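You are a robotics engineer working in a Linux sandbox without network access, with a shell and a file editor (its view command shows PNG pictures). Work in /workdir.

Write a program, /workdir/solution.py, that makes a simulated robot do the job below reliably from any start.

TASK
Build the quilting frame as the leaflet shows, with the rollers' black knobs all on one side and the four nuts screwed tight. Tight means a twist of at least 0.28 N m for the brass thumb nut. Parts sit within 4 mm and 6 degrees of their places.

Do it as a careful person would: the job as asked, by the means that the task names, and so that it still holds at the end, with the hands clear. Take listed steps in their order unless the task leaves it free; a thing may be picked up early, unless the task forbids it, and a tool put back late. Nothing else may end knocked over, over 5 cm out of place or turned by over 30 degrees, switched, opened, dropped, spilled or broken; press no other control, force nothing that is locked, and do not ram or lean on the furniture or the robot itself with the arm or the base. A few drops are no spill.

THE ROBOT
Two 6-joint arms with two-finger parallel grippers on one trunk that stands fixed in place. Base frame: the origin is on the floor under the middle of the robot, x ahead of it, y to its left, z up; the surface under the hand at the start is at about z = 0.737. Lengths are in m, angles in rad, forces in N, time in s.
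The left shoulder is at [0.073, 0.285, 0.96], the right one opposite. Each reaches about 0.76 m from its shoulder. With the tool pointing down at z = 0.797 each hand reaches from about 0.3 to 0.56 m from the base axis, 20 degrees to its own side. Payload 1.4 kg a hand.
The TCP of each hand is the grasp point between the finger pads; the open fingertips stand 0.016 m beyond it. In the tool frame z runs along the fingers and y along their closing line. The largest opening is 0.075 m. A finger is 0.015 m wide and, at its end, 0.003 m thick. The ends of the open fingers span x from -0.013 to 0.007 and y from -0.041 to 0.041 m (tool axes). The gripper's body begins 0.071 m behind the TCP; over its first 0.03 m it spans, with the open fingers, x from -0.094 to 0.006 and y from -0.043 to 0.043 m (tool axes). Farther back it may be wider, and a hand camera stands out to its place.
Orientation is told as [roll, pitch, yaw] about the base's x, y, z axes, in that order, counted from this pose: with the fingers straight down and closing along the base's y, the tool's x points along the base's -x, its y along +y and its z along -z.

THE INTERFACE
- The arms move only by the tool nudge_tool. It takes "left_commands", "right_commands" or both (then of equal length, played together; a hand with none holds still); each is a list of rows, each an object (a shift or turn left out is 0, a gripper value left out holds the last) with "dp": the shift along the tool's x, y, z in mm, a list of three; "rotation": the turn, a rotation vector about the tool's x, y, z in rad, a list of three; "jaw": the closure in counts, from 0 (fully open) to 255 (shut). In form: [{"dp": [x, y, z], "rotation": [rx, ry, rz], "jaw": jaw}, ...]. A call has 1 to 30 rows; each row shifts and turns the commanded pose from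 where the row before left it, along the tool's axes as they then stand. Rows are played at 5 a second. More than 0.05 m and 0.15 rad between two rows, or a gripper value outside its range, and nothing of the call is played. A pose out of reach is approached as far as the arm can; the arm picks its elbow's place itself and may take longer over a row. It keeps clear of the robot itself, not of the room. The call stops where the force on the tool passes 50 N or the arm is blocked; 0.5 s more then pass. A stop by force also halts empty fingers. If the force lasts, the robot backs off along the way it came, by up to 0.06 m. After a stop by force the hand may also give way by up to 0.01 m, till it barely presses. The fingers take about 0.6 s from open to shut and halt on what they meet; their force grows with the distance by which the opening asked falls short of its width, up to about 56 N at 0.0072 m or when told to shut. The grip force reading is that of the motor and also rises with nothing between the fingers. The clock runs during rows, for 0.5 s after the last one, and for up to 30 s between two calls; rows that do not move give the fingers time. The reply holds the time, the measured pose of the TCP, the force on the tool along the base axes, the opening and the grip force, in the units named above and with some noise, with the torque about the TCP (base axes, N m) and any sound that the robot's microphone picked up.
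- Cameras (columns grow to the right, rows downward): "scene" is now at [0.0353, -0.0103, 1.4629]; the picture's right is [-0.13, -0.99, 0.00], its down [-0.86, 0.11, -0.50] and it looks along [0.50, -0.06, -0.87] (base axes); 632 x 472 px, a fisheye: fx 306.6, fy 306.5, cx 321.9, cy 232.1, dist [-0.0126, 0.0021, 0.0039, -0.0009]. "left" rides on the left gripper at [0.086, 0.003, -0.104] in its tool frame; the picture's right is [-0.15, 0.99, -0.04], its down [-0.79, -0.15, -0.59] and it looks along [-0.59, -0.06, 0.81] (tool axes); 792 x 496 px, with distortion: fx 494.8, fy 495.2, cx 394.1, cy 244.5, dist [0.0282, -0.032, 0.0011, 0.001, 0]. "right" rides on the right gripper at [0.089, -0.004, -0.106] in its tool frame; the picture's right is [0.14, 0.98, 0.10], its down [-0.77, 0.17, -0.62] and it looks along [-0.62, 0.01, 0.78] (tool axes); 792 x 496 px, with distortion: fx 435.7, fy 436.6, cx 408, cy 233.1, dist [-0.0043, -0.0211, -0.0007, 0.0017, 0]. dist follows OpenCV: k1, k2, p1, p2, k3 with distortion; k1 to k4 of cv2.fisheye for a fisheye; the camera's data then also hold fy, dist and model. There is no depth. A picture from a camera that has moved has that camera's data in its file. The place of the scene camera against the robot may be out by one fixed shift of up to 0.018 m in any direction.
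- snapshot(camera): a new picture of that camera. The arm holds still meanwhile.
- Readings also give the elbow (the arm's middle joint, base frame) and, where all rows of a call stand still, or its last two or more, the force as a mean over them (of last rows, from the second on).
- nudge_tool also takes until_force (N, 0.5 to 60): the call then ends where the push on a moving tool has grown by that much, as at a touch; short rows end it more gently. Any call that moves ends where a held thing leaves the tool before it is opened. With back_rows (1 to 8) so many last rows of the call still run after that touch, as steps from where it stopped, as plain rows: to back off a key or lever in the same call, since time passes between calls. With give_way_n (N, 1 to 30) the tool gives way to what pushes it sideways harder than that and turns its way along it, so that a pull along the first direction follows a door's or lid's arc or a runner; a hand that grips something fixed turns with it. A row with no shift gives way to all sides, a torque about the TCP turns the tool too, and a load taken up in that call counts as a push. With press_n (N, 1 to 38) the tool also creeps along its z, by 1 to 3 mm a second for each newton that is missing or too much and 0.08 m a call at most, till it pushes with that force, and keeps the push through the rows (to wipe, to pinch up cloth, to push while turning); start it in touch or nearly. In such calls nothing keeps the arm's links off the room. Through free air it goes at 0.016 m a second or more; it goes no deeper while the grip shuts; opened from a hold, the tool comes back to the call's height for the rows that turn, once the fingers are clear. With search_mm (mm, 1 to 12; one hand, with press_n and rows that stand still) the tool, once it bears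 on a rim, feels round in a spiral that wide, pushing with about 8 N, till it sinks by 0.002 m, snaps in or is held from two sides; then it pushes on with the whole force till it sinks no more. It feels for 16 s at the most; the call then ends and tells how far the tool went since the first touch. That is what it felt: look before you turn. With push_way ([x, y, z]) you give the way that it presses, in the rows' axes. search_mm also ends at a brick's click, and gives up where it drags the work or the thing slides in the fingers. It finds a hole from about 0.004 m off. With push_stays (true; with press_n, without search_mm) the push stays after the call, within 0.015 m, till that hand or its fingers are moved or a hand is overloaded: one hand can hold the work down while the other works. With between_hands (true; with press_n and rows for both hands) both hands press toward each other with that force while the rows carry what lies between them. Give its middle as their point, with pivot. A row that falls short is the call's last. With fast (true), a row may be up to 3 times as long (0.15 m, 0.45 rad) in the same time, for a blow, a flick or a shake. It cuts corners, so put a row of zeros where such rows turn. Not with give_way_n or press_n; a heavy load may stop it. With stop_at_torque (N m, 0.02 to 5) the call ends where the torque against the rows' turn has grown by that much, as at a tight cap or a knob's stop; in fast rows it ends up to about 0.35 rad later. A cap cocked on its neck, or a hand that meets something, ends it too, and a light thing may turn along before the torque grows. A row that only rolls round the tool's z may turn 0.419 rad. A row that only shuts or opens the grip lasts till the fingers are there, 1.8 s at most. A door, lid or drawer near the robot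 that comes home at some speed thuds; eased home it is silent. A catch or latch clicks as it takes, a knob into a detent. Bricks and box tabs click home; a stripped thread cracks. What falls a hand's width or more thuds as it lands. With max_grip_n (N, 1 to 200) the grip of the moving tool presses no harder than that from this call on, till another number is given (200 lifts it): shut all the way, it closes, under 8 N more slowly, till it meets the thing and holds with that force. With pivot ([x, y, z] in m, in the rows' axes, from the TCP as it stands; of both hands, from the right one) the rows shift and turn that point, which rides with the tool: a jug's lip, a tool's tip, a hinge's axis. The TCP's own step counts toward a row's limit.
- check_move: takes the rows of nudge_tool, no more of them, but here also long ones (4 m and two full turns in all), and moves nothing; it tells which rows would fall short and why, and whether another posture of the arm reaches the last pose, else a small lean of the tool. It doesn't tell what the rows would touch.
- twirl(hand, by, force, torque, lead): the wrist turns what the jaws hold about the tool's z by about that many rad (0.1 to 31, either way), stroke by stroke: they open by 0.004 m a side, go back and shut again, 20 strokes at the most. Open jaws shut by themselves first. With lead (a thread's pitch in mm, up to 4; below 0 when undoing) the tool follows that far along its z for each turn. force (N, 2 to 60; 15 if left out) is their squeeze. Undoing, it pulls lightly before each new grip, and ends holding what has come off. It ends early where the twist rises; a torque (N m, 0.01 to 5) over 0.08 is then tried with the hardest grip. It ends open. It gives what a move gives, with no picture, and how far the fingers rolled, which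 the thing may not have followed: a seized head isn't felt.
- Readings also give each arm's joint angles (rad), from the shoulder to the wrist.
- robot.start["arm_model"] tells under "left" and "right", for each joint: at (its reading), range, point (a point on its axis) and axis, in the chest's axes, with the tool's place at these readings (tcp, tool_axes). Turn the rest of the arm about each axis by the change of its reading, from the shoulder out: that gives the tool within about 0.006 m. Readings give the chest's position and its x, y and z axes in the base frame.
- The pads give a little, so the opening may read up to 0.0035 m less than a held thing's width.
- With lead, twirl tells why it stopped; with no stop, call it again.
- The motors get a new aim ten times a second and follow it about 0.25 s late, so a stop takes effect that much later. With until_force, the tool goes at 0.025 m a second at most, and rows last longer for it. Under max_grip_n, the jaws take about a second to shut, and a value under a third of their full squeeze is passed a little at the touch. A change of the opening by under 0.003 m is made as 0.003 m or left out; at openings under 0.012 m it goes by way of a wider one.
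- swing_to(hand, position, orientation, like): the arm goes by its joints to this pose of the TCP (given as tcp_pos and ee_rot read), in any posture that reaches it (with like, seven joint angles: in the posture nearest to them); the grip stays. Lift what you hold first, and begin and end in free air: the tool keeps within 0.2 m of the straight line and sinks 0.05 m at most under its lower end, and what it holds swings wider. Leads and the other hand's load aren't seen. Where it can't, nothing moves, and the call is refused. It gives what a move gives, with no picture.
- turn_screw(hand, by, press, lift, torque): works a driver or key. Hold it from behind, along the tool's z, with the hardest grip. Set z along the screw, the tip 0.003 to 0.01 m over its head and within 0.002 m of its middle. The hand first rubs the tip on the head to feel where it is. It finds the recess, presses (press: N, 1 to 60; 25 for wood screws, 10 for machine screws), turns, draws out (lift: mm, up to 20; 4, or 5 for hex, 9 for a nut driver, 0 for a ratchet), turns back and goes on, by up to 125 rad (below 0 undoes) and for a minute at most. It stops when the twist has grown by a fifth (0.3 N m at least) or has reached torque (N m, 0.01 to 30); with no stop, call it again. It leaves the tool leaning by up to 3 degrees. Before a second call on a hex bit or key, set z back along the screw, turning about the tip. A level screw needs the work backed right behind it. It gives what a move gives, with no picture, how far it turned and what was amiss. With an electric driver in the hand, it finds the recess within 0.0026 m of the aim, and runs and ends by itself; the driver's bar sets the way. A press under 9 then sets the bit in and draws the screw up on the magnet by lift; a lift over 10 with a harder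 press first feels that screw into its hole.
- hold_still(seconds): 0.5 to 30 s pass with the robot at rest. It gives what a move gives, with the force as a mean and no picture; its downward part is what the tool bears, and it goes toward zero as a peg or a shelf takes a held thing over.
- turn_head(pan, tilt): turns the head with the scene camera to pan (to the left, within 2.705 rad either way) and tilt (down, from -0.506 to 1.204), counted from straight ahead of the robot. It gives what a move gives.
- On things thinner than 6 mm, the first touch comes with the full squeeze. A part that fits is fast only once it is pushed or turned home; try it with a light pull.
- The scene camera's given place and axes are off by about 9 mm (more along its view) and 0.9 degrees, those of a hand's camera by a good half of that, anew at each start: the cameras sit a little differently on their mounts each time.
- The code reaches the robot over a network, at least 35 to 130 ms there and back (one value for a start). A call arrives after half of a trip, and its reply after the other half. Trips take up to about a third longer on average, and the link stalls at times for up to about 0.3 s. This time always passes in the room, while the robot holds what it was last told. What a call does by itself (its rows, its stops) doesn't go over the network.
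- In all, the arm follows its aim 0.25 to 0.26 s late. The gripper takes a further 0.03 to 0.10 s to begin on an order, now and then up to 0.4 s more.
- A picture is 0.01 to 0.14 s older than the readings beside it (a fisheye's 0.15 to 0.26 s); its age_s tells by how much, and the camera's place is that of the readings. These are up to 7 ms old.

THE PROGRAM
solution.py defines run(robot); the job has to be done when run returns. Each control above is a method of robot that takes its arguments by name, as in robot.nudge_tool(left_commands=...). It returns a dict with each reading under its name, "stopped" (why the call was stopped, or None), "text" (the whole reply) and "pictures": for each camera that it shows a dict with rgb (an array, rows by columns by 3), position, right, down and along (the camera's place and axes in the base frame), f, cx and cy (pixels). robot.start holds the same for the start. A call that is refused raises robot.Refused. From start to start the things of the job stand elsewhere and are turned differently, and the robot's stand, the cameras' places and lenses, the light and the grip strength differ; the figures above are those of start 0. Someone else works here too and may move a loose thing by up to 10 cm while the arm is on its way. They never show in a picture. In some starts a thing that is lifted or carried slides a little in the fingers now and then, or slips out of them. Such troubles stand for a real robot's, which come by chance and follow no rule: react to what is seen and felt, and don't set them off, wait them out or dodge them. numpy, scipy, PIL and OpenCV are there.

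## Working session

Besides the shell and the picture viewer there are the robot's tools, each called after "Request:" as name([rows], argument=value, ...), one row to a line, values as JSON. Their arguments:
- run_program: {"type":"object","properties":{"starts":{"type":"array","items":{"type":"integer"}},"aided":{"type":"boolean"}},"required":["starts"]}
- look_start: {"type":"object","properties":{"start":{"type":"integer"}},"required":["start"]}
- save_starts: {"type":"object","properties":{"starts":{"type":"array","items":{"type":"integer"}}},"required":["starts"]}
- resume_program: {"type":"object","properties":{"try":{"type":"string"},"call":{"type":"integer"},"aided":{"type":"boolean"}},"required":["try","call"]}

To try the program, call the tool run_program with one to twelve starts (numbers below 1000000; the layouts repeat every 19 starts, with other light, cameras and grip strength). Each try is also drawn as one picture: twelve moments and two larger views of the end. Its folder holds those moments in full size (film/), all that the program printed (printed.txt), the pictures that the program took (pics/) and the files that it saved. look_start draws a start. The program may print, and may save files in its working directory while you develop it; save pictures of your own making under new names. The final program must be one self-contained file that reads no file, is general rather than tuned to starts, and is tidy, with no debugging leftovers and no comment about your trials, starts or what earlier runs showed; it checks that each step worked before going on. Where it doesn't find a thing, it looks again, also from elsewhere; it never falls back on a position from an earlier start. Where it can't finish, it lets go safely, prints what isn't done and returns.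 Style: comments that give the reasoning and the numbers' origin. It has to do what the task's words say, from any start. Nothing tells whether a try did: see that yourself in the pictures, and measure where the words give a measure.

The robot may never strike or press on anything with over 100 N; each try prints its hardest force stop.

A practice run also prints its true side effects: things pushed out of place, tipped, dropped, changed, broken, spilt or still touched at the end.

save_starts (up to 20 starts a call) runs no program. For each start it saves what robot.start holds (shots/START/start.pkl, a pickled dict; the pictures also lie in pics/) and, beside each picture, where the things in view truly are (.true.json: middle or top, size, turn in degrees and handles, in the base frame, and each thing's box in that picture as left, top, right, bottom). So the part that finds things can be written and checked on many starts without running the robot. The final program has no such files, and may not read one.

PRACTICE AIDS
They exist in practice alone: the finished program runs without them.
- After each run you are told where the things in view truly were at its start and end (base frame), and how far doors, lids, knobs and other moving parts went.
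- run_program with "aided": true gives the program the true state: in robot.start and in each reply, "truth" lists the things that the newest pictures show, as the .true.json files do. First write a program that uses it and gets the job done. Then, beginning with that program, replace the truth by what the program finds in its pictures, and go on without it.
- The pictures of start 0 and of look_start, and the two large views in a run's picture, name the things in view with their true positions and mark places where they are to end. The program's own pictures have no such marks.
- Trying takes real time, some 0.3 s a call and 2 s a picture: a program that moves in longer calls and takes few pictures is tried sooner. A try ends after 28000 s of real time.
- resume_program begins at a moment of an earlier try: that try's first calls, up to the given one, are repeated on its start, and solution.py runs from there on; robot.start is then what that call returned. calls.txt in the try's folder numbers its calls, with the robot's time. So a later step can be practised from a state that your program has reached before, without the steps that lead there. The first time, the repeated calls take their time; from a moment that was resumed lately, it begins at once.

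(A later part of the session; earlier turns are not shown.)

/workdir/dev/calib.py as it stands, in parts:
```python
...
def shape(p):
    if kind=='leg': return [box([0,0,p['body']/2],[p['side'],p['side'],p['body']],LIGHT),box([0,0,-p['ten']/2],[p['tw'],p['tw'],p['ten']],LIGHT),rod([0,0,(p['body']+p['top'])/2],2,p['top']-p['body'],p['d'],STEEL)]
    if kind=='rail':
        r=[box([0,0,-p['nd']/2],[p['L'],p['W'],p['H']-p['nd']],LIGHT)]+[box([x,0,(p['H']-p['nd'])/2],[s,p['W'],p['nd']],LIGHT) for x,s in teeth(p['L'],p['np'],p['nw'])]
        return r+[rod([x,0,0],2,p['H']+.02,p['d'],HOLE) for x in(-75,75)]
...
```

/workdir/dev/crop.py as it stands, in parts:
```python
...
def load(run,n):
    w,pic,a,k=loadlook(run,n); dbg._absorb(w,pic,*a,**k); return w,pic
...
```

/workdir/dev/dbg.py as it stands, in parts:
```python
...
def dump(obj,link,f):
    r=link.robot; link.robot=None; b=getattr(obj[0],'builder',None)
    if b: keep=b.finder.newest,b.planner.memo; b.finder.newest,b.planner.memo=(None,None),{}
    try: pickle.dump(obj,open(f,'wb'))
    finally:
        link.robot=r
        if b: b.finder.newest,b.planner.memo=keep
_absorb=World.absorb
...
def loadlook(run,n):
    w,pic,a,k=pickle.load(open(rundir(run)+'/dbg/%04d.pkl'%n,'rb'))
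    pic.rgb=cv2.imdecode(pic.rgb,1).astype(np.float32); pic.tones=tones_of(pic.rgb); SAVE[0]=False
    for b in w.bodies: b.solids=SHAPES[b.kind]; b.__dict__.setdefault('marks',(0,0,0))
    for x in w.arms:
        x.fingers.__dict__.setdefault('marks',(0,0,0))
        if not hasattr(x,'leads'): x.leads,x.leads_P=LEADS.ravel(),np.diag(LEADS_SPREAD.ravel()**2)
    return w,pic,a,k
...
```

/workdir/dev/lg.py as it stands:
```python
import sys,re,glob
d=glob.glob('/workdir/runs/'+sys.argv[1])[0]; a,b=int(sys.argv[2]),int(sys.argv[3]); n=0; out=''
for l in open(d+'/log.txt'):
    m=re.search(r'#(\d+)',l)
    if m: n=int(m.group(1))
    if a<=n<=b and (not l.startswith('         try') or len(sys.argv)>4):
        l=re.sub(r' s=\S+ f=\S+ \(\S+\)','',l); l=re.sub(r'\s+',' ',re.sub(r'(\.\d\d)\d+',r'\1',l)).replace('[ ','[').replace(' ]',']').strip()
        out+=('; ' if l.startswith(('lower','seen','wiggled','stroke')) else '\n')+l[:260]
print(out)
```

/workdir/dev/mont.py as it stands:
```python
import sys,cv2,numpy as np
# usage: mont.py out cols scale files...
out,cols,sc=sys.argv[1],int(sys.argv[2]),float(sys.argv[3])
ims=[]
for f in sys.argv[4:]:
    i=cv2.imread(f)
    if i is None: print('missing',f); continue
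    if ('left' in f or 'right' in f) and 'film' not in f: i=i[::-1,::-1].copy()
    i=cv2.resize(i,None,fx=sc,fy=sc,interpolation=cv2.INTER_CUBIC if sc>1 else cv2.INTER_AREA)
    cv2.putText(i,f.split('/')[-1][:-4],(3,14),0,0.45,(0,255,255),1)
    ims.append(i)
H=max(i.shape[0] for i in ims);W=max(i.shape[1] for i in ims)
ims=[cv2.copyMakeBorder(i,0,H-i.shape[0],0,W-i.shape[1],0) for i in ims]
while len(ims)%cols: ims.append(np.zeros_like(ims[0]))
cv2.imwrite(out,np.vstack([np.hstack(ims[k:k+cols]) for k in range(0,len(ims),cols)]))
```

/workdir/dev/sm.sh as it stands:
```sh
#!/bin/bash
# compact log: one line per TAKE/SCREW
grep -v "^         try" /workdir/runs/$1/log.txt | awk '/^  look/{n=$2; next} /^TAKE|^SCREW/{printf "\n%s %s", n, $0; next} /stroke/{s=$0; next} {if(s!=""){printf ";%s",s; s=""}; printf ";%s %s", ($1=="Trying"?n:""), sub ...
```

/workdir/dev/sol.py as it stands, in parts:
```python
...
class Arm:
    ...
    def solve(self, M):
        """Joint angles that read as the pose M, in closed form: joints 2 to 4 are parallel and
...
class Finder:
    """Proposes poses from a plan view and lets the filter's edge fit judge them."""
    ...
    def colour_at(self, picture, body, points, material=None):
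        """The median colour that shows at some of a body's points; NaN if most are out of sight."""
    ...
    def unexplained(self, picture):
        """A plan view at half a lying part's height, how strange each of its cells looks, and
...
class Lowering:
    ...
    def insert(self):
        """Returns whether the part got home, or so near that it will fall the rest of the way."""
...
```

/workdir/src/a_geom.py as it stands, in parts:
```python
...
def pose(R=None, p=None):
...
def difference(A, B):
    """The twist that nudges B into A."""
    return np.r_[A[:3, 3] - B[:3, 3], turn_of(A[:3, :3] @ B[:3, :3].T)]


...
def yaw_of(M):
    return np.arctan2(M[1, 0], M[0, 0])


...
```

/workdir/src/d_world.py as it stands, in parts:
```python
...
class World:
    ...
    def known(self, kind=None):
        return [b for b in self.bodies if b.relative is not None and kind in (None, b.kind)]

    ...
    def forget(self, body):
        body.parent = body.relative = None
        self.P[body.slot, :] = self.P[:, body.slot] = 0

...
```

View /workdir/pics/a.png

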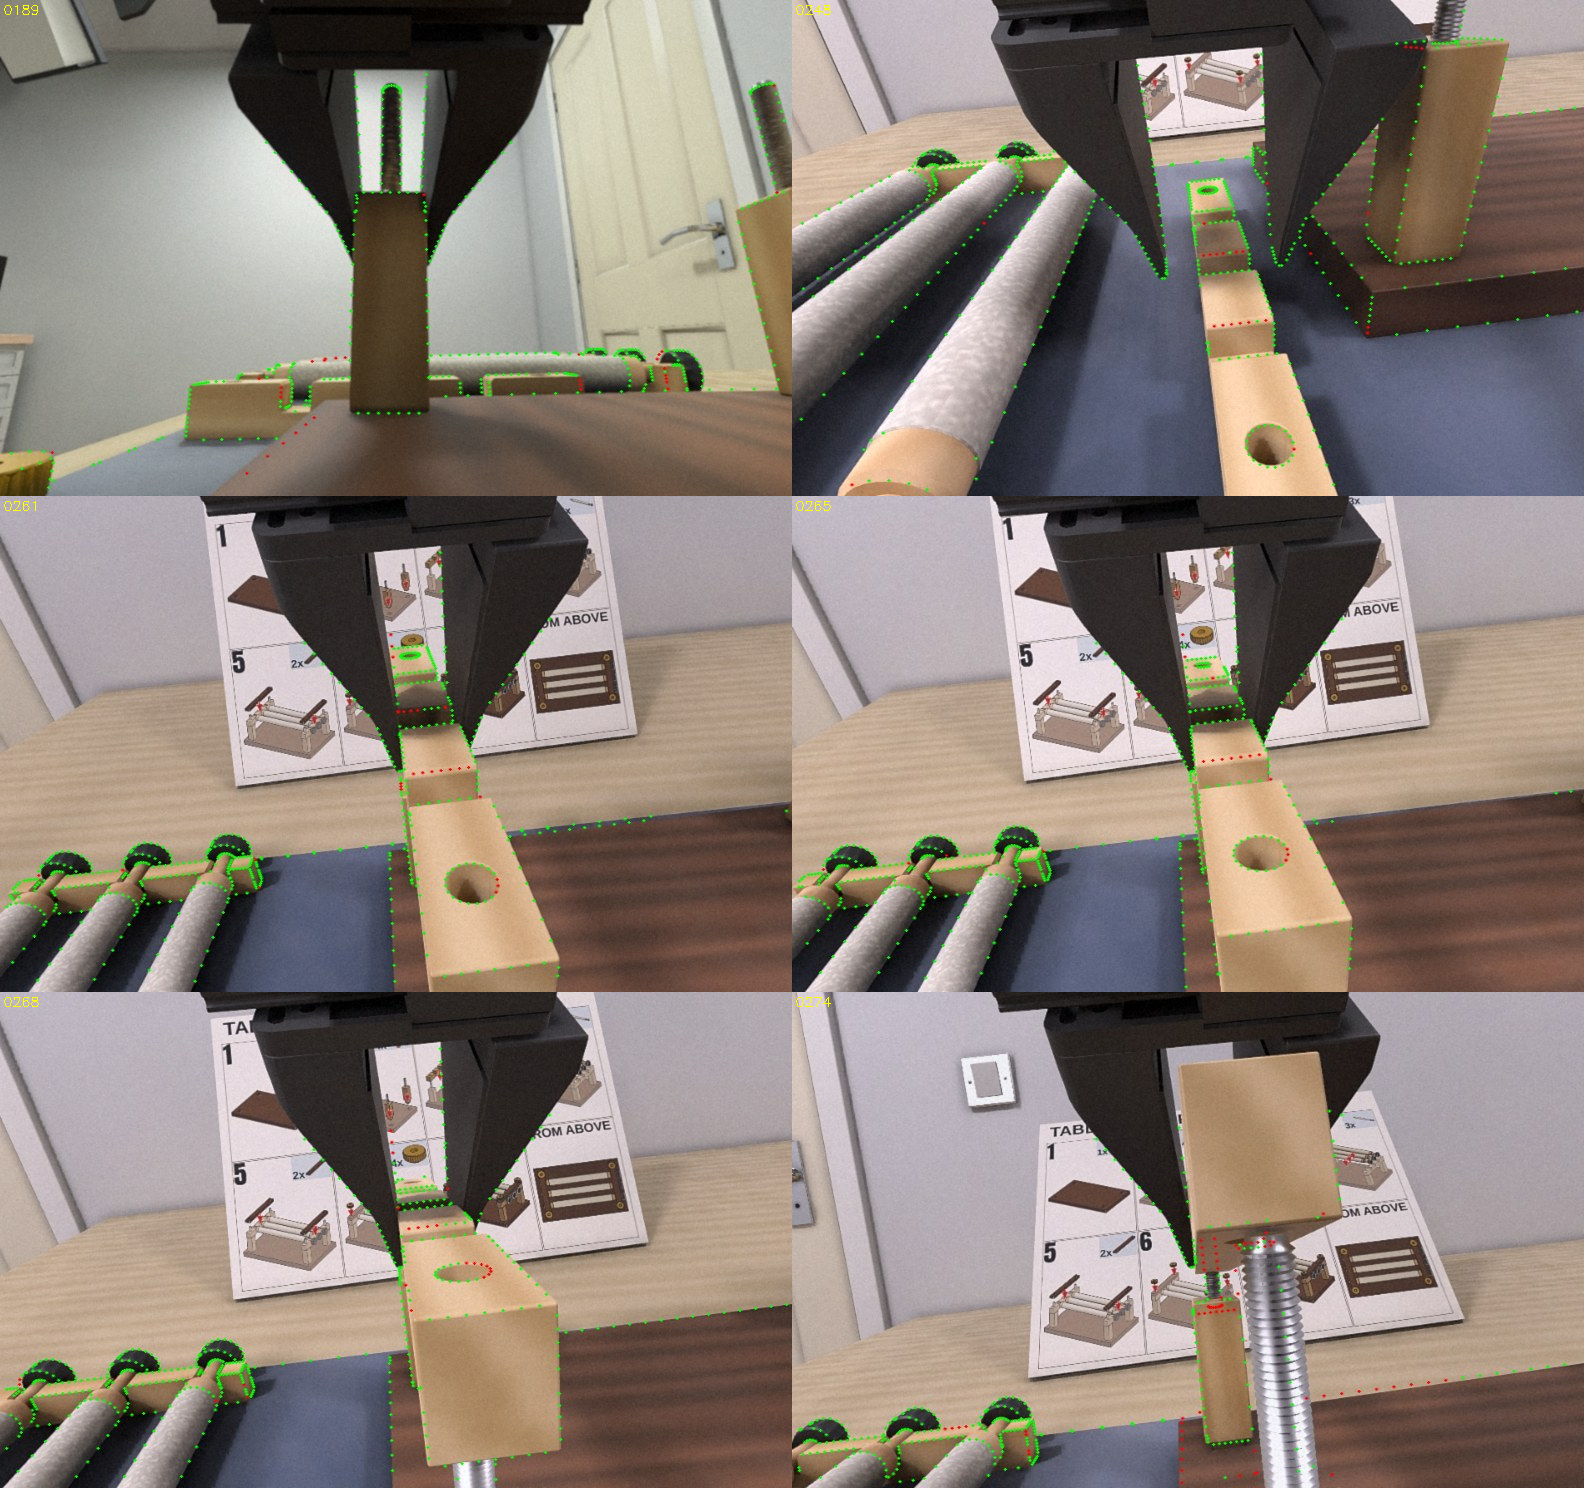

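```bash
cd /workdir && for r in 190 191 195 196 198 199 200 201 203 206; do echo "== $r"; dev/sm.sh 033_start$r | awk '{n=gsub(/seen/,"seen")} n>1 || /!!/ || /early|shove/' | sed 's/nudge_tool: stopped in row//g; s/(left hand): the held thing left the tool/LEFT/g; s/the left arm stopped: stopped in row//g' | cut -c1-330; done
```

```text
== 190
== 191
#23 TAKE early 2.69 right 42.50 0.02;#33 !! the hand does not get to a rail.
#43 TAKE early 2.83 right 42.50 0.02; lower 4.1 1.3; lower -3.0 -0.8
#67 TAKE leg 0 right False 37.50 0.00;#75 !! a leg has moved.
#79 TAKE leg 0 right False 37.50 0.00; dip 14.3; wiggled 10.8; lower 1.8 12.6; seen 15.4; dip 15.8; wiggled 12.7; seen 15.7; dip 15.8; wiggled 15.0; seen 15.4; dip 15.1; wiggled 4.5; lower -3.0 0.6; seen 0.6; sits [-0.2 -0.2 0.7 2.4 -5.4 0. ] 0.75
#286 TAKE leg 3 right True 22.50 0.02; dip 14.8; wiggled 14.1; seen 15.2; dip 15.1; wiggled 14.8; seen 15.3; dip 15.3; wiggled 6.7; lower -2.3 0.2; lower -3.0 0.2; seen -0.2; sits [-0.1 -0.4 0.2 -9.1 -6.1 -2. ] 0.77
#387 TAKE rail 5 right True 30.00 0.01; dip 47.2; wiggled 45.5; seen 47.0; dip 43.4; wiggled 29.1; lower 20.1 14.2; lower 5.2 3.6; lower -3.0 -0.5; seen 3.6; sits [-0.8 -0.1 -0.3 -2.3 -7.1 0. ] 0.76
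== 195
#25 TAKE early 3.78 right 53.45 0.02; lower -0.4 0.3; lower -3.0 -0.6;#54 !! a rail is not where it was expected.
#61 TAKE early 2.13 right 30.00 0.02; lower 4.8 3.2; lower -3.0 -1.3
#246 TAKE leg 3 right True 30.00 0.02; dip 13.6; wiggled 7.8; lower -1.2 0.0; lower -3.0 -0.3; seen -0.5; sits [ -0.1 -4.9 4.4 -10.8 10.4 4.7] 0.78;#290 !! a leg does not sit right.; sits [ -0. -4.9 4.3 -10.8 10.4 4.8] 0.27
#297 TAKE leg 3 right True 15.00 0.02; dip 9.8; lower 0.8 4.2; lower -3.0 2.6; seen 2.8; sits [ 0.1 -2.7 3.8 7.7 6.7 -16.9] 0.72;#335 !! a leg does not sit right.; sits [ 0.2 -2.3 3.8 7.5 6.7 -16.8] 0.43
#342 TAKE leg 3 right True 15.00 0.02; dip 11.9; wiggled 4.9; lower -3.0 2.5; seen 3.1; sits [ 0. -3.9 3.6 -15.8 6. -7.3] 0.73;#378 !! a leg does not sit right.; sits [ 0.1 -3.3 2.7 -26.2 6.3 -6.9] 0.45
#385 TAKE leg 3 right True 15.00 0.02; dip 16.8; wiggled 7.4; lower -1.6 1.8; lower -3.0 1.8; seen 2.7; sits [ 0.1 -0.6 2.7 13. 6.4 -10. ] 0.67;#424 !! a leg does not sit right.; sits [ 0.1 -0.5 2.4 8.8 6.4 -10. ] 0.48
== 196
#27 TAKE early 1.66 right 15.00 0.01; lower 6.0 6.3; lower -2.7 -1.2; lower -3.0 -1.3
#626 TAKE nut 12 right True 37.50 0.02; stroke 16 0.0 -0.7;#632 !! a nut is no longer where it was.
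#810 SCREW left [ 10. 83.5 -116.5] 0.00; stroke 8 0.4 -0.2; #872  12 LEFT; ;#867 !!  12 LEFT; the comman; #873 swing_to: stopped LEFT; ;#867 !! the left arm stopped: out of reach.
== 198
#27 TAKE early 3.82 right 30.00 0.02; lower 2.9 1.7; lower -3.0 -4.9
#342 TAKE roller 8 left True 15.00 0.02; #358  5 LEFT; ;#357 !!  5 LEFT; the command
== 199
#484 TAKE keeper 10 right True 29.61 0.01;#489 !! a keeper is no longer where it was.
#496 TAKE keeper 10 right False 22.50 0.01; lower 3.8 2.7; lower -3.0 -4.2; #519 nudge_tool: None heard: thud;#521 !! a keeper is not where it was expected.;#531 !! there is no way to get a keeper to its place.
#999 SCREW left [ 10. 90.3 -109.7] 0.00; stroke 0 6.3 6.6; #1016 nudge_tool: None left hand out of reach, approached as far as the arm can: row 1 (row 1: the arm can'; stroke 10 0.9 -0.4; #1087  23 LEFT; ;#1084 !!  23 LEFT; the comman
#1092 SCREW left [ 10. 90.3 -109.7] 0.00; #1102  20 LEFT; ;#1099 !!  20 LEFT; the comman
#1107 SCREW left [ 10. 90.3 -109.7] 0.00; #1117  19 LEFT; ;#1114 !!  19 LEFT; the comman
== 200
#23 TAKE early 3.06 right 47.50 0.02; lower 7.1 4.7; lower -3.0 0.3
== 201
#293 TAKE roller 7 left True 15.00 0.02; #309  7 LEFT; ;#302 !!  7 LEFT; the command
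#391 TAKE keeper 9 left True 45.00 0.02; #409  6 LEFT; ;#408 !!  6 LEFT; the command
#420 TAKE keeper 9 left True 45.00 0.02; dip 18.4; lower 9.4 4.3; lower -3.0 -0.4; seen 0.2;#457 !! a keeper is not where it was expected.; sits [ 0.3 0.4 0. -0. 0. 4.3] 0.77
== 203
#232 TAKE rail 5 left True 30.00 0.01; #245  6 LEFT; ;#240 !!  6 LEFT; the command
#1192 SCREW left [ 10. 61.9 -138.1] 0.00; twist 40 0.13 [0.0, 0.02, 0.05, 0.05, 0.03, 0.02, 0.1, 0.02, 0.08, 0.04, 0.06] gap 0.2; #1229  11 LEFT; ;#1210 !!  11 LEFT; the comman
== 206
#27 TAKE early 2.60 left 7.19 0.02; lower 7.9 7.3; lower -1.7 0.4; lower -3.0 0.8
#426 TAKE nut 11 left True 7.50 0.02;#433 !! a nut is no longer where it was.
#948 SCREW left [ 10. 91.7 -108.3] 0.00; stroke 12 0.0 -0.4; twist 40 0.12 [0.0, 0.06, 0.03, 0.0, 0.07, 0.02, 0.02, 0.03, 0.03, 0.0, 0.05] gap 0.3; #994  12 LEFT; ;#964 !!  12 LEFT; the comman
```

```bash
cd /workdir && python dev/lg.py 033_start195 246 300 | cut -c1-200 | head -30;  python dev/lg.py 033_start195 415 445 all| cut -c1-200 | head -24; ls runs/033_start195/dbg/*.jpg | xargs -n1 basename | tr '\n' ' ' | sed 's/.jpg//g' | grep -o "02[5-9][0-9]" | tr '\n' ' '
```

```text
look #246 right cam 1.1mm 0.11deg
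sits [-0.5 -0.4 -0.1 0.7 -1.3 -16.] 0.80
TAKE leg 3 right True 30.00 0.02
look #254 right cam 1.2mm 0.06deg
look #256 right cam 1.4mm 0.16deg
look #262 right cam 0.7mm 0.05deg leg5:0.63/72[0.3 0.8 -0.9][-0.6 -0.5 0.7]
look #266 left cam 1.8mm 0.42deg leg4:0.82/20[0. 0.4 0.][-0. -0. 1.] leg5:0.83/27
look #267 right cam 6.0mm 0.59deg leg4:0.64/56 leg5:0.76/71
look #269 left cam 0.4mm 0.04deg leg5:0.79/20[-0.3 -0. 4.7][0.1 -0.5 -0.4]
look #270 right cam 0.7mm 0.08deg leg5:0.51/49
look #273 left cam 0.1mm 0.02deg leg5:0.80/25
look #274 right cam 0.5mm 0.06deg leg5:0.53/59 nut15:0.65/15
look #277 left cam 0.0mm 0.00deg leg5:0.75/26
look #278 right cam 0.2mm 0.05deg leg4:0.64/56 leg5:0.52/58
dip 13.6; wiggled 7.8; lower -1.2 0.0; lower -3.0 -0.3
look #285 left cam 0.4mm 0.05deg leg5:0.75/19
look #286 right cam 1.0mm 0.21deg leg2:0.64/32 leg4:0.55/50 leg5:0.47/56; seen -0.5
look #290 right cam 0.9mm 0.10deg leg5:0.78/60[0.3 -5.1 4.5][-0.7 0.6 0.3]
sits [-0.1 -4.9 4.4 -10.8 10.4 4.7] 0.78
Trying again, as a leg does not sit right.
look #297 scene cam 0.6mm 0.05deg boa0:0.59/194 leg4:0.59/20 leg5:0.28/49
sits [-0. -4.9 4.3 -10.8 10.4 4.8] 0.27
TAKE leg 3 right True 15.00 0.02

look #419 left cam 0.4mm 0.05deg leg5:0.79/19
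look #420 right cam 0.8mm 0.09deg leg5:0.72/56; seen 2.7
look #424 right cam 0.9mm 0.16deg leg5:0.67/65[0.1 -0.6 2.8][0.7 0.4 -0.6]
sits [0.1 -0.6 2.7 13. 6.4 -10.] 0.67
Trying again, as a leg does not sit right.
look #431 scene cam 0.3mm 0.02deg boa0:0.59/195 leg5:0.48/47
sits [0.1 -0.5 2.4 8.8 6.4 -10.] 0.48
TAKE rail 4 left True 52.50 0.01
look #435 left cam 3.9mm 0.54deg rai7:0.64/36
try rail [0.56, -0.04, 0.78] [0.77, 34.43, 19.56] True
try rail [0.56, -0.04, 0.77] [0.64, 26.07, 5.6] True
try rail [0.56, -0.04, 0.77] [0.57, 26.07, 1.51] True
try rail [0.56, -0.04, 0.78] [0.76, 14.47, 4.25] True
look #439 left cam 0.6mm 0.21deg
look #445 left cam 0.7mm 0.24deg rai7:0.84/11
0254 0256 0262 0266 0267 0269 0270 0273 0274 0277 0278 0285 0286 0290 0297 
```

```bash
cd /workdir && D=runs/033_start195/dbg; python dev/mont.py pics/a.png 2 1 $D/0266.jpg $D/0267.jpg $D/0290.jpg $D/0424.jpg
```

```text
(no output)
```

View /workdir/pics/a.png

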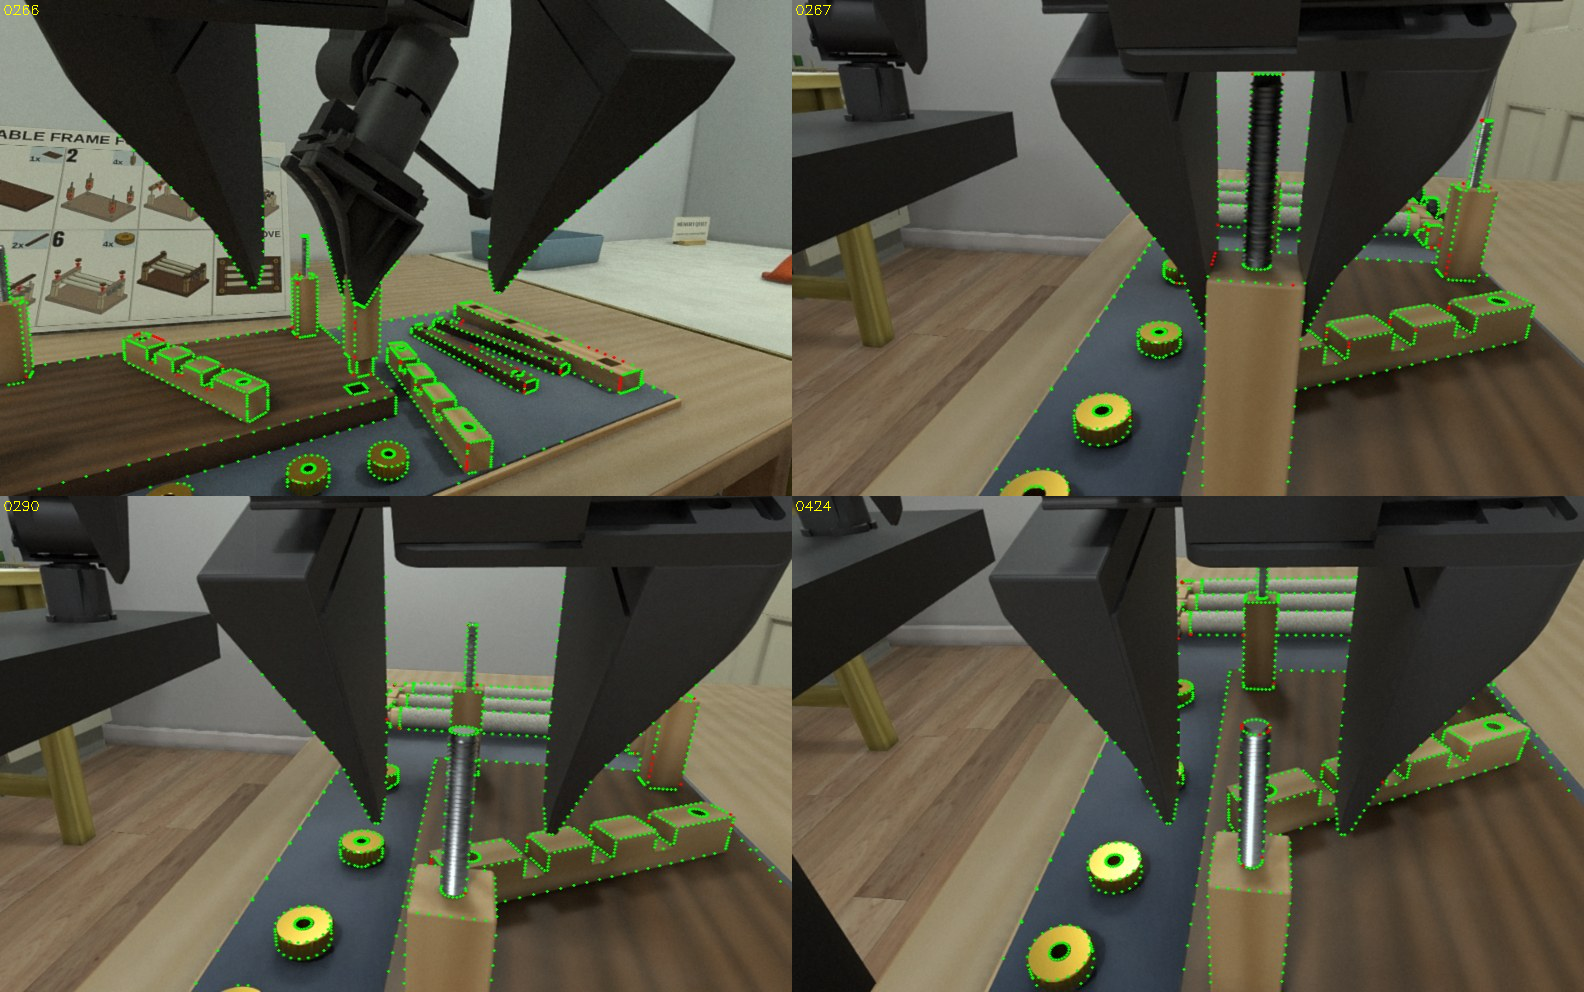

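```bash
cd /workdir && cat > /tmp/t5.py <<'EOF'
import sys; sys.path.insert(0,'/workdir/dev')
from crop import *
ns=sorted(int(os.path.basename(f)[:4]) for f in glob.glob('/workdir/runs/033_start195/dbg/*.pkl'))
last=None
for n in ns:
    w,pic,a,k=loadlook('033_start195',n)
    if w.base.relative is None: continue
    r=w.bodies[7]; cur=np.r_[w.base.relative[:2,3]*1000,yaw_of(w.base.relative)/DEG*2]
    if last is None or norm(cur-last)>2.5:
        print(n,cur*[1,1,.5], r.relative[:3,3]*1000 if r.relative is not None and r.parent is w.board else ''); last=cur
for drop in ([],[7],[7,15,16,17]):
    w,pic,a,k=loadlook('033_start195',267); h=pic.pose.copy()
    for i in drop: w.forget(w.bodies[i]) if i<len(w.bodies) else 0
    dbg._absorb(w,pic,*a,**k); print(drop,difference(pic.pose,h)*1000)
EOF
python /tmp/t5.py
```

```text
8 [35.3 -0.9 -0. ] 
190 [34.4  1.2 -0.5] [31.5 -2.2 31.8]
254 [31.8 -0.3 -0.2] [31.3 -2.2 31.7]
468 [28.5 -0.1 -0.1] 
603 [25.9  0.2 -0.4] 
935 [23.6 -0.2 -1.1] 
968 [22.5 -1.7 -2.2] 
1023 [16.2 -3.1 -3.9] 
1239 [13.8 -4.9 -4.3] 
1314 [11.8 -1.1 -5.6] 
1361 [ 8.4 -0.4 -7.2] 
[] [ 2.4 -2.2  5.1 -9.5  2.5  2.7]
[7] [-0.8  0.2  2.  -5.1 -2.4 -1.4]
[7, 15, 16, 17] [-0.7  0.1  1.9 -4.7 -2.  -1.3]
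```

```bash
cd /workdir && ls runs/033_start195 runs/033_start195/film; python -c "
import cv2
im=cv2.imread('runs/033_start195/film.png'); print(im.shape); h=im.shape[0]; cv2.imwrite('pics/a.png',im[int(h*.55):])"
```

```text
runs/033_start195:
calls.txt
dbg
film
film.png
log.pkl
log.txt
pics
printed.txt
solution.py

runs/033_start195/film:
00_0s.png
01_45s.png
02_169s.png
03_301s.png
04_479s.png
05_829s.png
06_958s.png
07_1311s.png
08_1616s.png
09_1988s.png
10_2722s.png
11_2896s.png
(1000, 1280, 3)
```

View /workdir/pics/a.png

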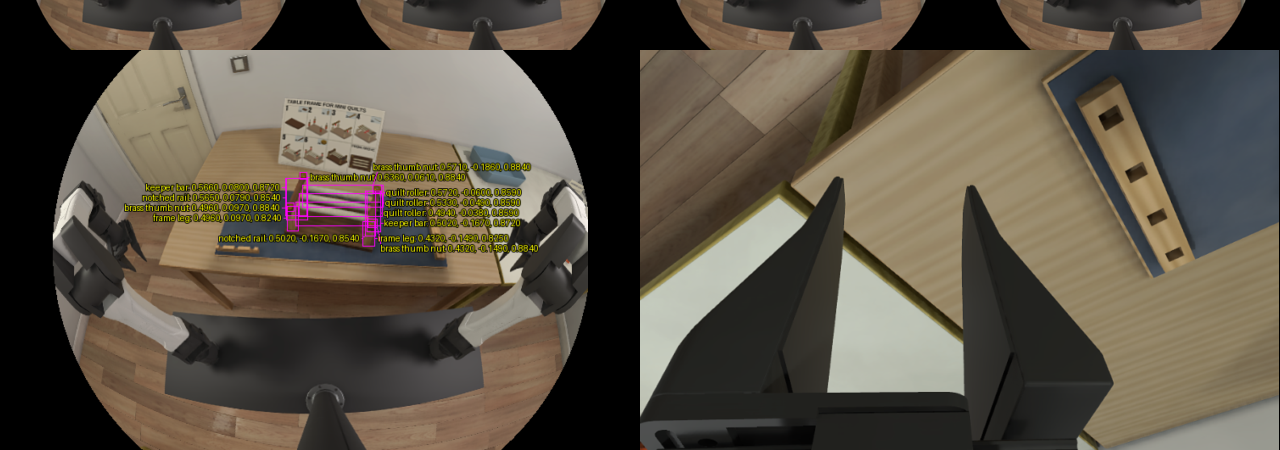

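```bash
cd /workdir && cat > dev/drift.py <<'EOF'
import sys; sys.path.insert(0,'/workdir/dev')
from crop import *
import re
for d in sorted(glob.glob('/workdir/runs/'+sys.argv[1])):
    run=os.path.basename(d); marks=[]; n=0
    for l in open(d+'/log.txt'):
        m=re.match(r'  look #(\d+)',l)
        if m: n=int(m[1])
        if l.startswith('SCREW'): marks.append((n,l.split()[1][0]+l.split('[')[1].split()[0][:-1]))
    marks.append((n,'')); out=[]; last=np.array([35,0,0.])
    for n,t in marks:
        w=pickle.load(open(d+'/dbg/%04d.pkl'%n,'rb'))[0]; cur=np.r_[w.base.relative[:2,3]*1000,yaw_of(w.base.relative)/DEG]
        out.append('(%d %d %d) %s'%(*(cur-last).round(),t)); last=cur
    print(run[9:],*out,'=',(last-[35,0,0]).round())
EOF
python dev/drift.py '033*'; cat dev/calls.py | head -30; python dev/calls.py 033_start199 1078 1122 left | cut -c1-170
```

```text
190 (-1 -1 0) l10 (0 1 0) r10 (0 0 0) l10 (0 0 0) r10 (-1 -1 0) l10 (0 1 0) r10 (0 0 0) l10 (1 0 0) r10 (0 0 0)  = [-2. -0. -0.]
191 (-5 -1 0) l45 (-1 0 0) r45 (0 0 0) l10 (0 0 0) r10 (0 0 0) l45 (-1 0 0) r45 (0 0 0) l10 (0 1 0) r10 (0 0 0)  = [-6. -1. -0.]
194 (-4 0 0)  = [-4. -0.  0.]
195 (-9 0 0) l45 (1 0 0) r45 (-10 -3 -3) l20 (-1 0 0) r10 (-2 -2 0) l45 (-1 1 0) r45 (-2 3 -2) l20 (-3 1 -1) r10 (-1 0 0)  = [-28.  -0.  -8.]
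196 (-3 1 0) l45 (0 0 0) r45 (-1 0 0) l10 (0 1 0) l10 (-1 1 0) r10 (0 -1 0) l45 (0 0 0) r45 (0 0 0) l10 (0 1 0) r10 (0 0 0)  = [-6.  2. -1.]
198 (-6 -2 1) l45 (0 0 0) r45 (0 0 0) l20 (0 0 0) r10 (0 0 0) l45 (1 0 0) r45 (-1 1 0) l20 (0 1 0) r10 (0 -1 0)  = [-6. -2.  1.]
199 (-3 -1 1) l50 (0 0 0) r50 (-2 0 0) l10 (1 1 1) l10 (0 0 0) l10 (0 0 0) l10 (-1 -1 0) l45 (0 0 0) l45 (-1 0 0) l55 (-1 1 0) l10 (2 0 0) r35 (0 0 0)  = [-5.  0.  0.]
200 (-5 -1 -2) l45 (0 1 0) r55 (1 0 0) l10 (-1 0 0) r50 (0 -1 0) l45 (0 0 0) r55 (-3 0 0) l10 (1 0 -1) r45 (0 0 0)  = [-7.  1. -2.]
201 (0 0 0) l45 (0 0 0) r45 (0 0 0) l10 (0 0 0) r10 (0 0 0) l45 (0 0 0) r45 (0 0 0) l10 (0 1 0) r10 (0 0 0)  = [ 0.  1. -1.]
203 (-7 -1 1) l45 (0 0 0) l45 (0 1 0) l10 (0 0 0) l10 (-1 0 0) l45 (1 1 0) l45 (-1 0 0) l10 (-2 1 -1) l10 (-1 0 0) l10 (0 0 0)  = [-10.   0.   0.]
205 (-19 3 5)  = [-19.   3.   5.]
206 (-1 0 0) l10 (0 0 0) r45 (0 0 0) l10 (0 0 0) r10 (-1 0 0) l10 (0 0 0) l10 (0 0 0) r45 (0 0 0) l10 (1 0 0) r10 (-1 0 0)  = [-3.  1. -0.]
"""per call: rows, tcp read (mm), force, joints aim-minus-read"""
import sys; sys.path.insert(0,'/workdir/dev')
from dbg import *
run=sys.argv[1]; a,b=int(sys.argv[2]),int(sys.argv[3]); side=sys.argv[4]; name=sys.argv[5] if len(sys.argv)>5 else None
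L=readlog(run)
for i in range(a,b+1):
    n,k,r=L[i]
    if side+'_tcp_pos' not in r: print(i,n); continue
    rows=k.get(side+'_commands',[]); s=''
    if name and r.get('pictures'):
        ts=[t for t in r.get('truth',[]) if NAMES.get(t['name'])==name]
        if ts:
            t=min(ts,key=lambda t:norm(np.subtract(t['centre'],r[side+'_tcp_pos']))); s='%s %s %s'%(np.array(t['centre'])*1000,t['yaw'],t['tilt'])
    dq=(np.array(r[side+'_joint angles'])-np.array(L[i-1][2].get(side+'_joint angles',r[side+'_joint angles'])))[JOINTS]*1000
    print(i,n[:5],len(rows),[x['jaw'] for x in rows if 'jaw' in x] or '',np.array(r[side+'_tcp_pos'])*1000,'dq',dq.round().astype(int).tolist(),'F',np.round(r[side+'_contact_force']).astype(int).tolist(),'w%.1f'%(r[side+'_grip_width']*1000),r['stopped'] or '',s)
1078 nudge 1 [255] [469.  217.1 898.2] dq [0, 0, 0, 0, 0, 0] F [10, -4, 0] w24.8  
1079 nudge 30  [470.8 218.7 897.8] dq [61, 7, -11, -7, -350, -3401] F [3, 0, -3] w24.8  
1080 nudge 1  [470.5 218.7 897.7] dq [0, 0, 0, 5, 0, -28] F [0, 0, -2] w24.8  
1081 nudge 1 [112] [470.1 218.9 897.5] dq [0, 0, 0, 3, 0, -5] F [0, 0, -5] w41.8  
1082 nudge 30  [468.  215.3 897.8] dq [-61, -14, 21, -17, 343, 3398] F [10, -2, 0] w41.8  
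1083 nudge 1  [468.3 215.4 897.8] dq [0, 0, 0, 2, 0, 24] F [11, -2, 0] w41.8  
1084 snapshot
1085 nudge 2  [469.4 217.9 897.3] dq [0, 0, 0, 0, 0, 0] F [8, -2, 2] w41.8  
1086 nudge 1 [255] [469.3 217.8 897.1] dq [0, 0, 0, -2, 0, -2] F [1, -2, 0] w24.8  
1087 nudge 30  [478.1 208.1 897.9] dq [68, 10, -17, -172, -329, -2554] F [0, 0, 0] w7.5 stopped in row 23 (left hand): the held thing left the tool; the commanded pose is
1088 swing 0  [477.8 207.2 897.8] dq [-2, 0, 0, 1, -7, 0] F [1, 0, 1] w0.0  
1089 nudge 8  [477.7 209.9 935.5] dq [-1, -17, -124, 142, 8, -1] F [0, 0, -5] w0.0  
1090 nudge 24  [252.4 503.2 998. ] dq [-1028, -396, 300, 237, 184, 818] F [7, 5, 4] w0.0  
1091 swing 0  [253.3 502.9 997.8] dq [1, 0, 0, -3, -2, 0] F [1, 0, 0] w0.0  
1092 snapshot
1093 nudge 1 [112] [253.4 503.  997.8] dq [0, 0, 0, 0, 0, 0] F [1, 0, 1] w42.0  
1094 nudge 24  [467.3 219.1 916.8] dq [995, 405, -239, -313, -23, 26] F [-12, 4, -2] w42.0  
1095 snapshot
1096 nudge 2  [468.6 217.9 914.4] dq [0, 0, 0, 0, 0, 0] F [0, 0, 3] w42.0  
1097 nudge 5  [468.7 217.6 897.5] dq [1, -5, 75, -83, 1, -1] F [12, -1, 1] w42.0  
1098 nudge 13  [467.9 217.3 898.4] dq [-31, -11, 12, 115, 168, 1237] F [9, -2, -1] w42.0  
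1099 snapshot
1100 nudge 2  [469.2 218.5 897.8] dq [0, 0, 0, 0, 0, 0] F [2, -1, 0] w42.0  
1101 nudge 1 [255] [469.7 218.8 897.8] dq [0, 0, 0, -2, 0, 2] F [2, -1, -1] w24.5  
1102 nudge 23  [477.2 207.7 897. ] dq [62, 17, -25, -75, -347, -2147] F [0, -1, 1] w3.0 stopped in row 20 (left hand): the held thing left the tool; the commanded pose is
1103 swing 0  [476.9 207.4 897.1] dq [0, 0, 0, 0, -4, 0] F [0, -1, 1] w0.0  
1104 nudge 8  [476.8 208.3 931.9] dq [-1, -15, -115, 131, 2, -2] F [0, -1, -5] w0.0  
1105 nudge 27  [255.8 501.7 998. ] dq [-1023, -400, 290, 234, 187, 866] F [7, 6, 2] w0.0  
1106 swing 0  [256.9 501.9 997.7] dq [2, 2, 0, -3, -2, -2] F [0, 0, 0] w0.0  
1107 snapshot
1108 nudge 1 [112] [257.  501.9 997.7] dq [0, 0, 0, 0, 0, 0] F [1, 0, 0] w41.8  
1109 nudge 24  [471.3 218.4 917.3] dq [986, 403, -234, -325, -21, 31] F [-8, 4, -2] w41.8  
1110 snapshot
1111 nudge 2  [469.3 217.1 914.7] dq [0, 0, 0, 0, 0, 0] F [2, 1, 3] w41.8  
1112 nudge 5  [467.4 219.4 894.3] dq [-1, 2, 78, -83, 4, -12] F [3, 0, 4] w41.8  
1113 nudge 11  [469.7 217.3 898.7] dq [-27, -7, -8, 91, 150, 1040] F [10, -4, 0] w41.8  
1114 snapshot
1115 nudge 2  [470.4 220.3 898. ] dq [0, 0, 0, 0, 0, 0] F [-1, -1, -1] w41.8  
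1116 nudge 1 [255] [470.5 220.7 898. ] dq [-2, 0, 0, 0, 0, 0] F [1, -2, -1] w24.8  
1117 nudge 19  [474.9 207.9 897.3] dq [72, 10, -19, -13, -338, -2055] F [1, 0, 1] w8.5 stopped in row 19 (left hand): the held thing left the tool; the commanded pose is 
1118 swing 0  [474.4 206.9 897.4] dq [0, 0, 0, 2, -7, 0] F [1, -1, 0] w1.3  
1119 nudge 8  [475.3 208.2 932.8] dq [0, -14, -118, 131, 8, 0] F [-1, 1, -6] w0.0  
1120 nudge 29  [254.6 502.8 998. ] dq [-1032, -394, 288, 208, 203, 1006] F [7, 5, 4] w0.0  
1121 swing 0  [255.9 502.9 997.5] dq [2, 1, 1, -4, -2, -2] F [0, -1, 0] w0.0  
1122 snapshot
```

```bash
cd /workdir && python dev/lg.py 033_start194 14 110 all | awk '!/try/ || (/try (rail|keeper)/ && $0 !~ /, -[0-9.]+\] (True|False)/)' | cut -c1-150 | head -50;  D=runs/033_start194/dbg; ls $D/*.jpg | xargs -n1 basename | head -24 | tr '\n' ' '
```

```text
look #14 left cam 1.6mm 0.31deg boa0:0.63/171[-0.8 0.6 0.5][-0. 0. 0.1]
look #17 scene cam 0.3mm 0.03deg leg3:0.58/28
look #19 right cam 1.5mm 0.10deg
try keeper [0.62, -0.32, 0.75] [0.87, 90.06, 18.06] True
try keeper [0.62, -0.32, 0.76] [0.67, 70.02, 0.24] True
try rail [0.70, -0.03, 0.75] [0.73, 61.45, 37.3] True
try rail [0.71, -0.03, 0.75] [0.48, 28.9, 8.77] True
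try rail [0.70, -0.03, 0.75] [0.72, 33.85, 10.25] True
try rail [0.75, 0.15, 0.75] [0.54, 65.9, 5.8] False
try rail [0.74, 0.14, 0.75] [0.46, 42.25, 3.61] False
look #21 right cam 0.7mm 0.24deg
try keeper [0.45, -0.29, 0.75] [0.86, 121.07, 22.11] True
try keeper [0.45, -0.29, 0.76] [0.77, 44.5, 5.67] True
try rail [0.45, -0.29, 0.76] [0.7, 183.55, 21.98] True
try rail [0.45, -0.29, 0.76] [0.63, 83.4, 4.07] True
try rail [0.45, -0.29, 0.76] [0.86, 101.7, 25.94] True
look #25 left cam 0.5mm 0.06deg leg5:0.59/32
try keeper [0.59, -0.17, 0.75] [0.0, 0.0, 0.0] False
try keeper [0.58, -0.17, 0.76] [0.68, 16.3, 2.4] False
look #28 scene cam 0.7mm 0.05deg leg3:0.58/28 rai6:0.64/40 rai7:0.77/43[1.2 -0.1 -1.9][0.1 -0.5 0.]
look #30 left cam 0.7mm 0.03deg
try keeper [0.51, 0.17, 0.76] [0.73, 46.5, 3.82] False
look #32 left cam 0.6mm 0.34deg rai6:0.57/34
try keeper [0.52, 0.17, 0.75] [0.62, 92.1, 0.41] False
try keeper [0.51, 0.17, 0.76] [0.73, 43.5, 3.38] False
look #35 scene cam 0.3mm 0.02deg leg3:0.59/28 rai6:0.65/40
look #37 left cam 0.3mm 0.10deg rai7:0.63/44[1.8 -0.5 -3.5][-1.9 -0.7 -0.] nut13:0.59/45
look #39 left cam 0.9mm 0.08deg
TAKE early 5.64 right 47.50 0.04
look #45 right cam 4.9mm 0.50deg
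try rail [0.70, -0.03, 0.75] [0.71, 57.65, 22.59] True
try rail [0.70, -0.03, 0.75] [0.77, 30.65, 8.1] True
look #48 right cam 0.6mm 0.32deg
Trying again, as the hand does not get to a rail.
look #58 scene cam 0.1mm 0.01deg leg3:0.59/28
TAKE early 5.48 right 47.50 0.04
look #62 right cam 0.3mm 0.06deg
try rail [0.70, -0.04, 0.75] [0.72, 54.2, 23.87] True
try rail [0.70, -0.04, 0.75] [0.77, 30.2, 8.6] True
look #64 right cam 0.5mm 0.04deg
look #70 right cam 0.7mm 0.09deg rai6:0.85/42
look #72 right cam 0.8mm 0.53deg rai6:0.77/65; lower 4.5 4.2; lower -3.0 -0.5
look #78 right cam 0.7mm 0.15deg rai6:0.81/153[3. -1.1 0.1][-0. -0. -0.1]
TAKE early 22.04 right 37.50 0.01
look #83 right cam 0.5mm 0.25deg
try rail [0.43, -0.29, 0.76] [0.7, 138.7, 2.88] True
try rail [0.43, -0.29, 0.76] [0.88, 83.75, 16.36] True
look #85 right cam 0.2mm 0.06deg boa0:0.62/58
look #92 right cam 0.2mm 0.10deg boa0:0.63/62 leg3:0.60/23 rai7:0.72/47
0006.jpg 0008.jpg 0012.jpg 0014.jpg 0017.jpg 0019.jpg 0021.jpg 0025.jpg 0028.jpg 0030.jpg 0032.jpg 0035.jpg 0037.jpg 0039.jpg 0045.jpg 0048.jpg 0058.jpg 0062.jpg 0064.jpg 0070.jpg 0072.jpg 0078.jpg 0083.jpg 0085.jpg xargs: basename: terminated by signal 13
```

```bash
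cd /workdir && python - <<'EOF'
import json,glob,collections
C=collections.defaultdict(set)
for f in glob.glob('shots/*/pics/*.true.json'):
    T=json.load(open(f)); T=T if isinstance(T,list) else T.get('things',T)
    for t in T:
        if t['name'] in('notched rail','keeper bar','brass thumb nut','frame leg'): C[t['name'],round(t.get('tilt',0)/10)*10].add(int(f.split('/')[1]))
for k in sorted(C): print(k,len(C[k]),sorted({s%19 for s in C[k]}) if len(C[k])<40 else '')
EOF
cat > /tmp/t6.py <<'EOF'
import sys; sys.path.insert(0,'/workdir/dev')
from crop import *
R={'rail':[],'keeper':[]}
for d in sorted(glob.glob('/workdir/runs/03[23]*')+glob.glob('/workdir/runs/029*')):
    run=os.path.basename(d)
    for f in sorted(glob.glob(d+'/dbg/*.pkl'))[5:14]:
        w,pic=load(run,int(f[-8:-4]))
        if not pic.arm: continue
        F=Finder(w,[]); F.unexplained(pic)
        if pic.arm not in F.mat_colours: continue
        for kind in R:
            for b in w.known(kind):
                c=F.colour_at(pic,b,.7*SKINS[kind],b.solids[0].material)-F.mat_colours[pic.arm]
                if b.parent is w.board and not np.isnan(c[0]):
                    if run=='033_start194' and b is w.bodies[7]: print('wrong one',f[-8:-4],c*100)
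                    else: R[kind].append(c)
pickle.dump(R,open('/tmp/cols.pkl','wb'))
for k in R: print(k,len(R[k])); print(np.percentile(R[k],[1,10,50,90,99],axis=0).T*100)
EOF
python /tmp/t6.py
```

```text
('brass thumb nut', 0) 78 
('frame leg', 0) 78 
('keeper bar', 0) 78 
('keeper bar', 90) 6 [9]
('notched rail', 0) 78 
('notched rail', 10) 3 [16]
('notched rail', 90) 14 [4, 5, 8]
wrong one 0037 [ 34.8  35.6 -64.7]
wrong one 0039 [ 38.5  40.2 -96.2]
rail 92
[[ 14.8  24.1  29.2  34.2  36.8]
 [ 24.2  38.7  45.8  55.5  65.1]
 [-44.1 -18.1  28.8  67.8  93.1]]
keeper 97
[[  20.5   29.5   37.8   43.7   45.9]
 [  16.6   24.3   36.6   43.6   50.6]
 [-122.4  -76.5  -17.9    5.1   10.3]]
```

```bash
cd /workdir && python - <<'EOF'
import pickle,numpy as np
R=pickle.load(open('/tmp/cols.pkl','rb')); a,b=np.array(R['rail']),np.array(R['keeper'])
np.set_printoptions(precision=2,suppress=True)
for k in (2,3):
    S=np.cov(a[:,:k].T)+np.cov(b[:,:k].T); v=np.linalg.solve(S,(a.mean(0)-b.mean(0))[:k]); v/=abs(v[0])
    print(v,np.sort(a[:,:k]@v)[[0,1,2,5,10,45]],np.sort(b[:,:k]@v)[[48,-10,-5,-3,-2,-1]])
EOF
```

```text
[-1.    0.65] [-0.09 -0.08 -0.07 -0.05 -0.03  0.01] [-0.14 -0.09 -0.08 -0.07 -0.05 -0.04]
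[-1.    0.58  0.06] [-0.1  -0.09 -0.09 -0.06 -0.06 -0.01] [-0.17 -0.12 -0.11 -0.1  -0.08 -0.07]
```

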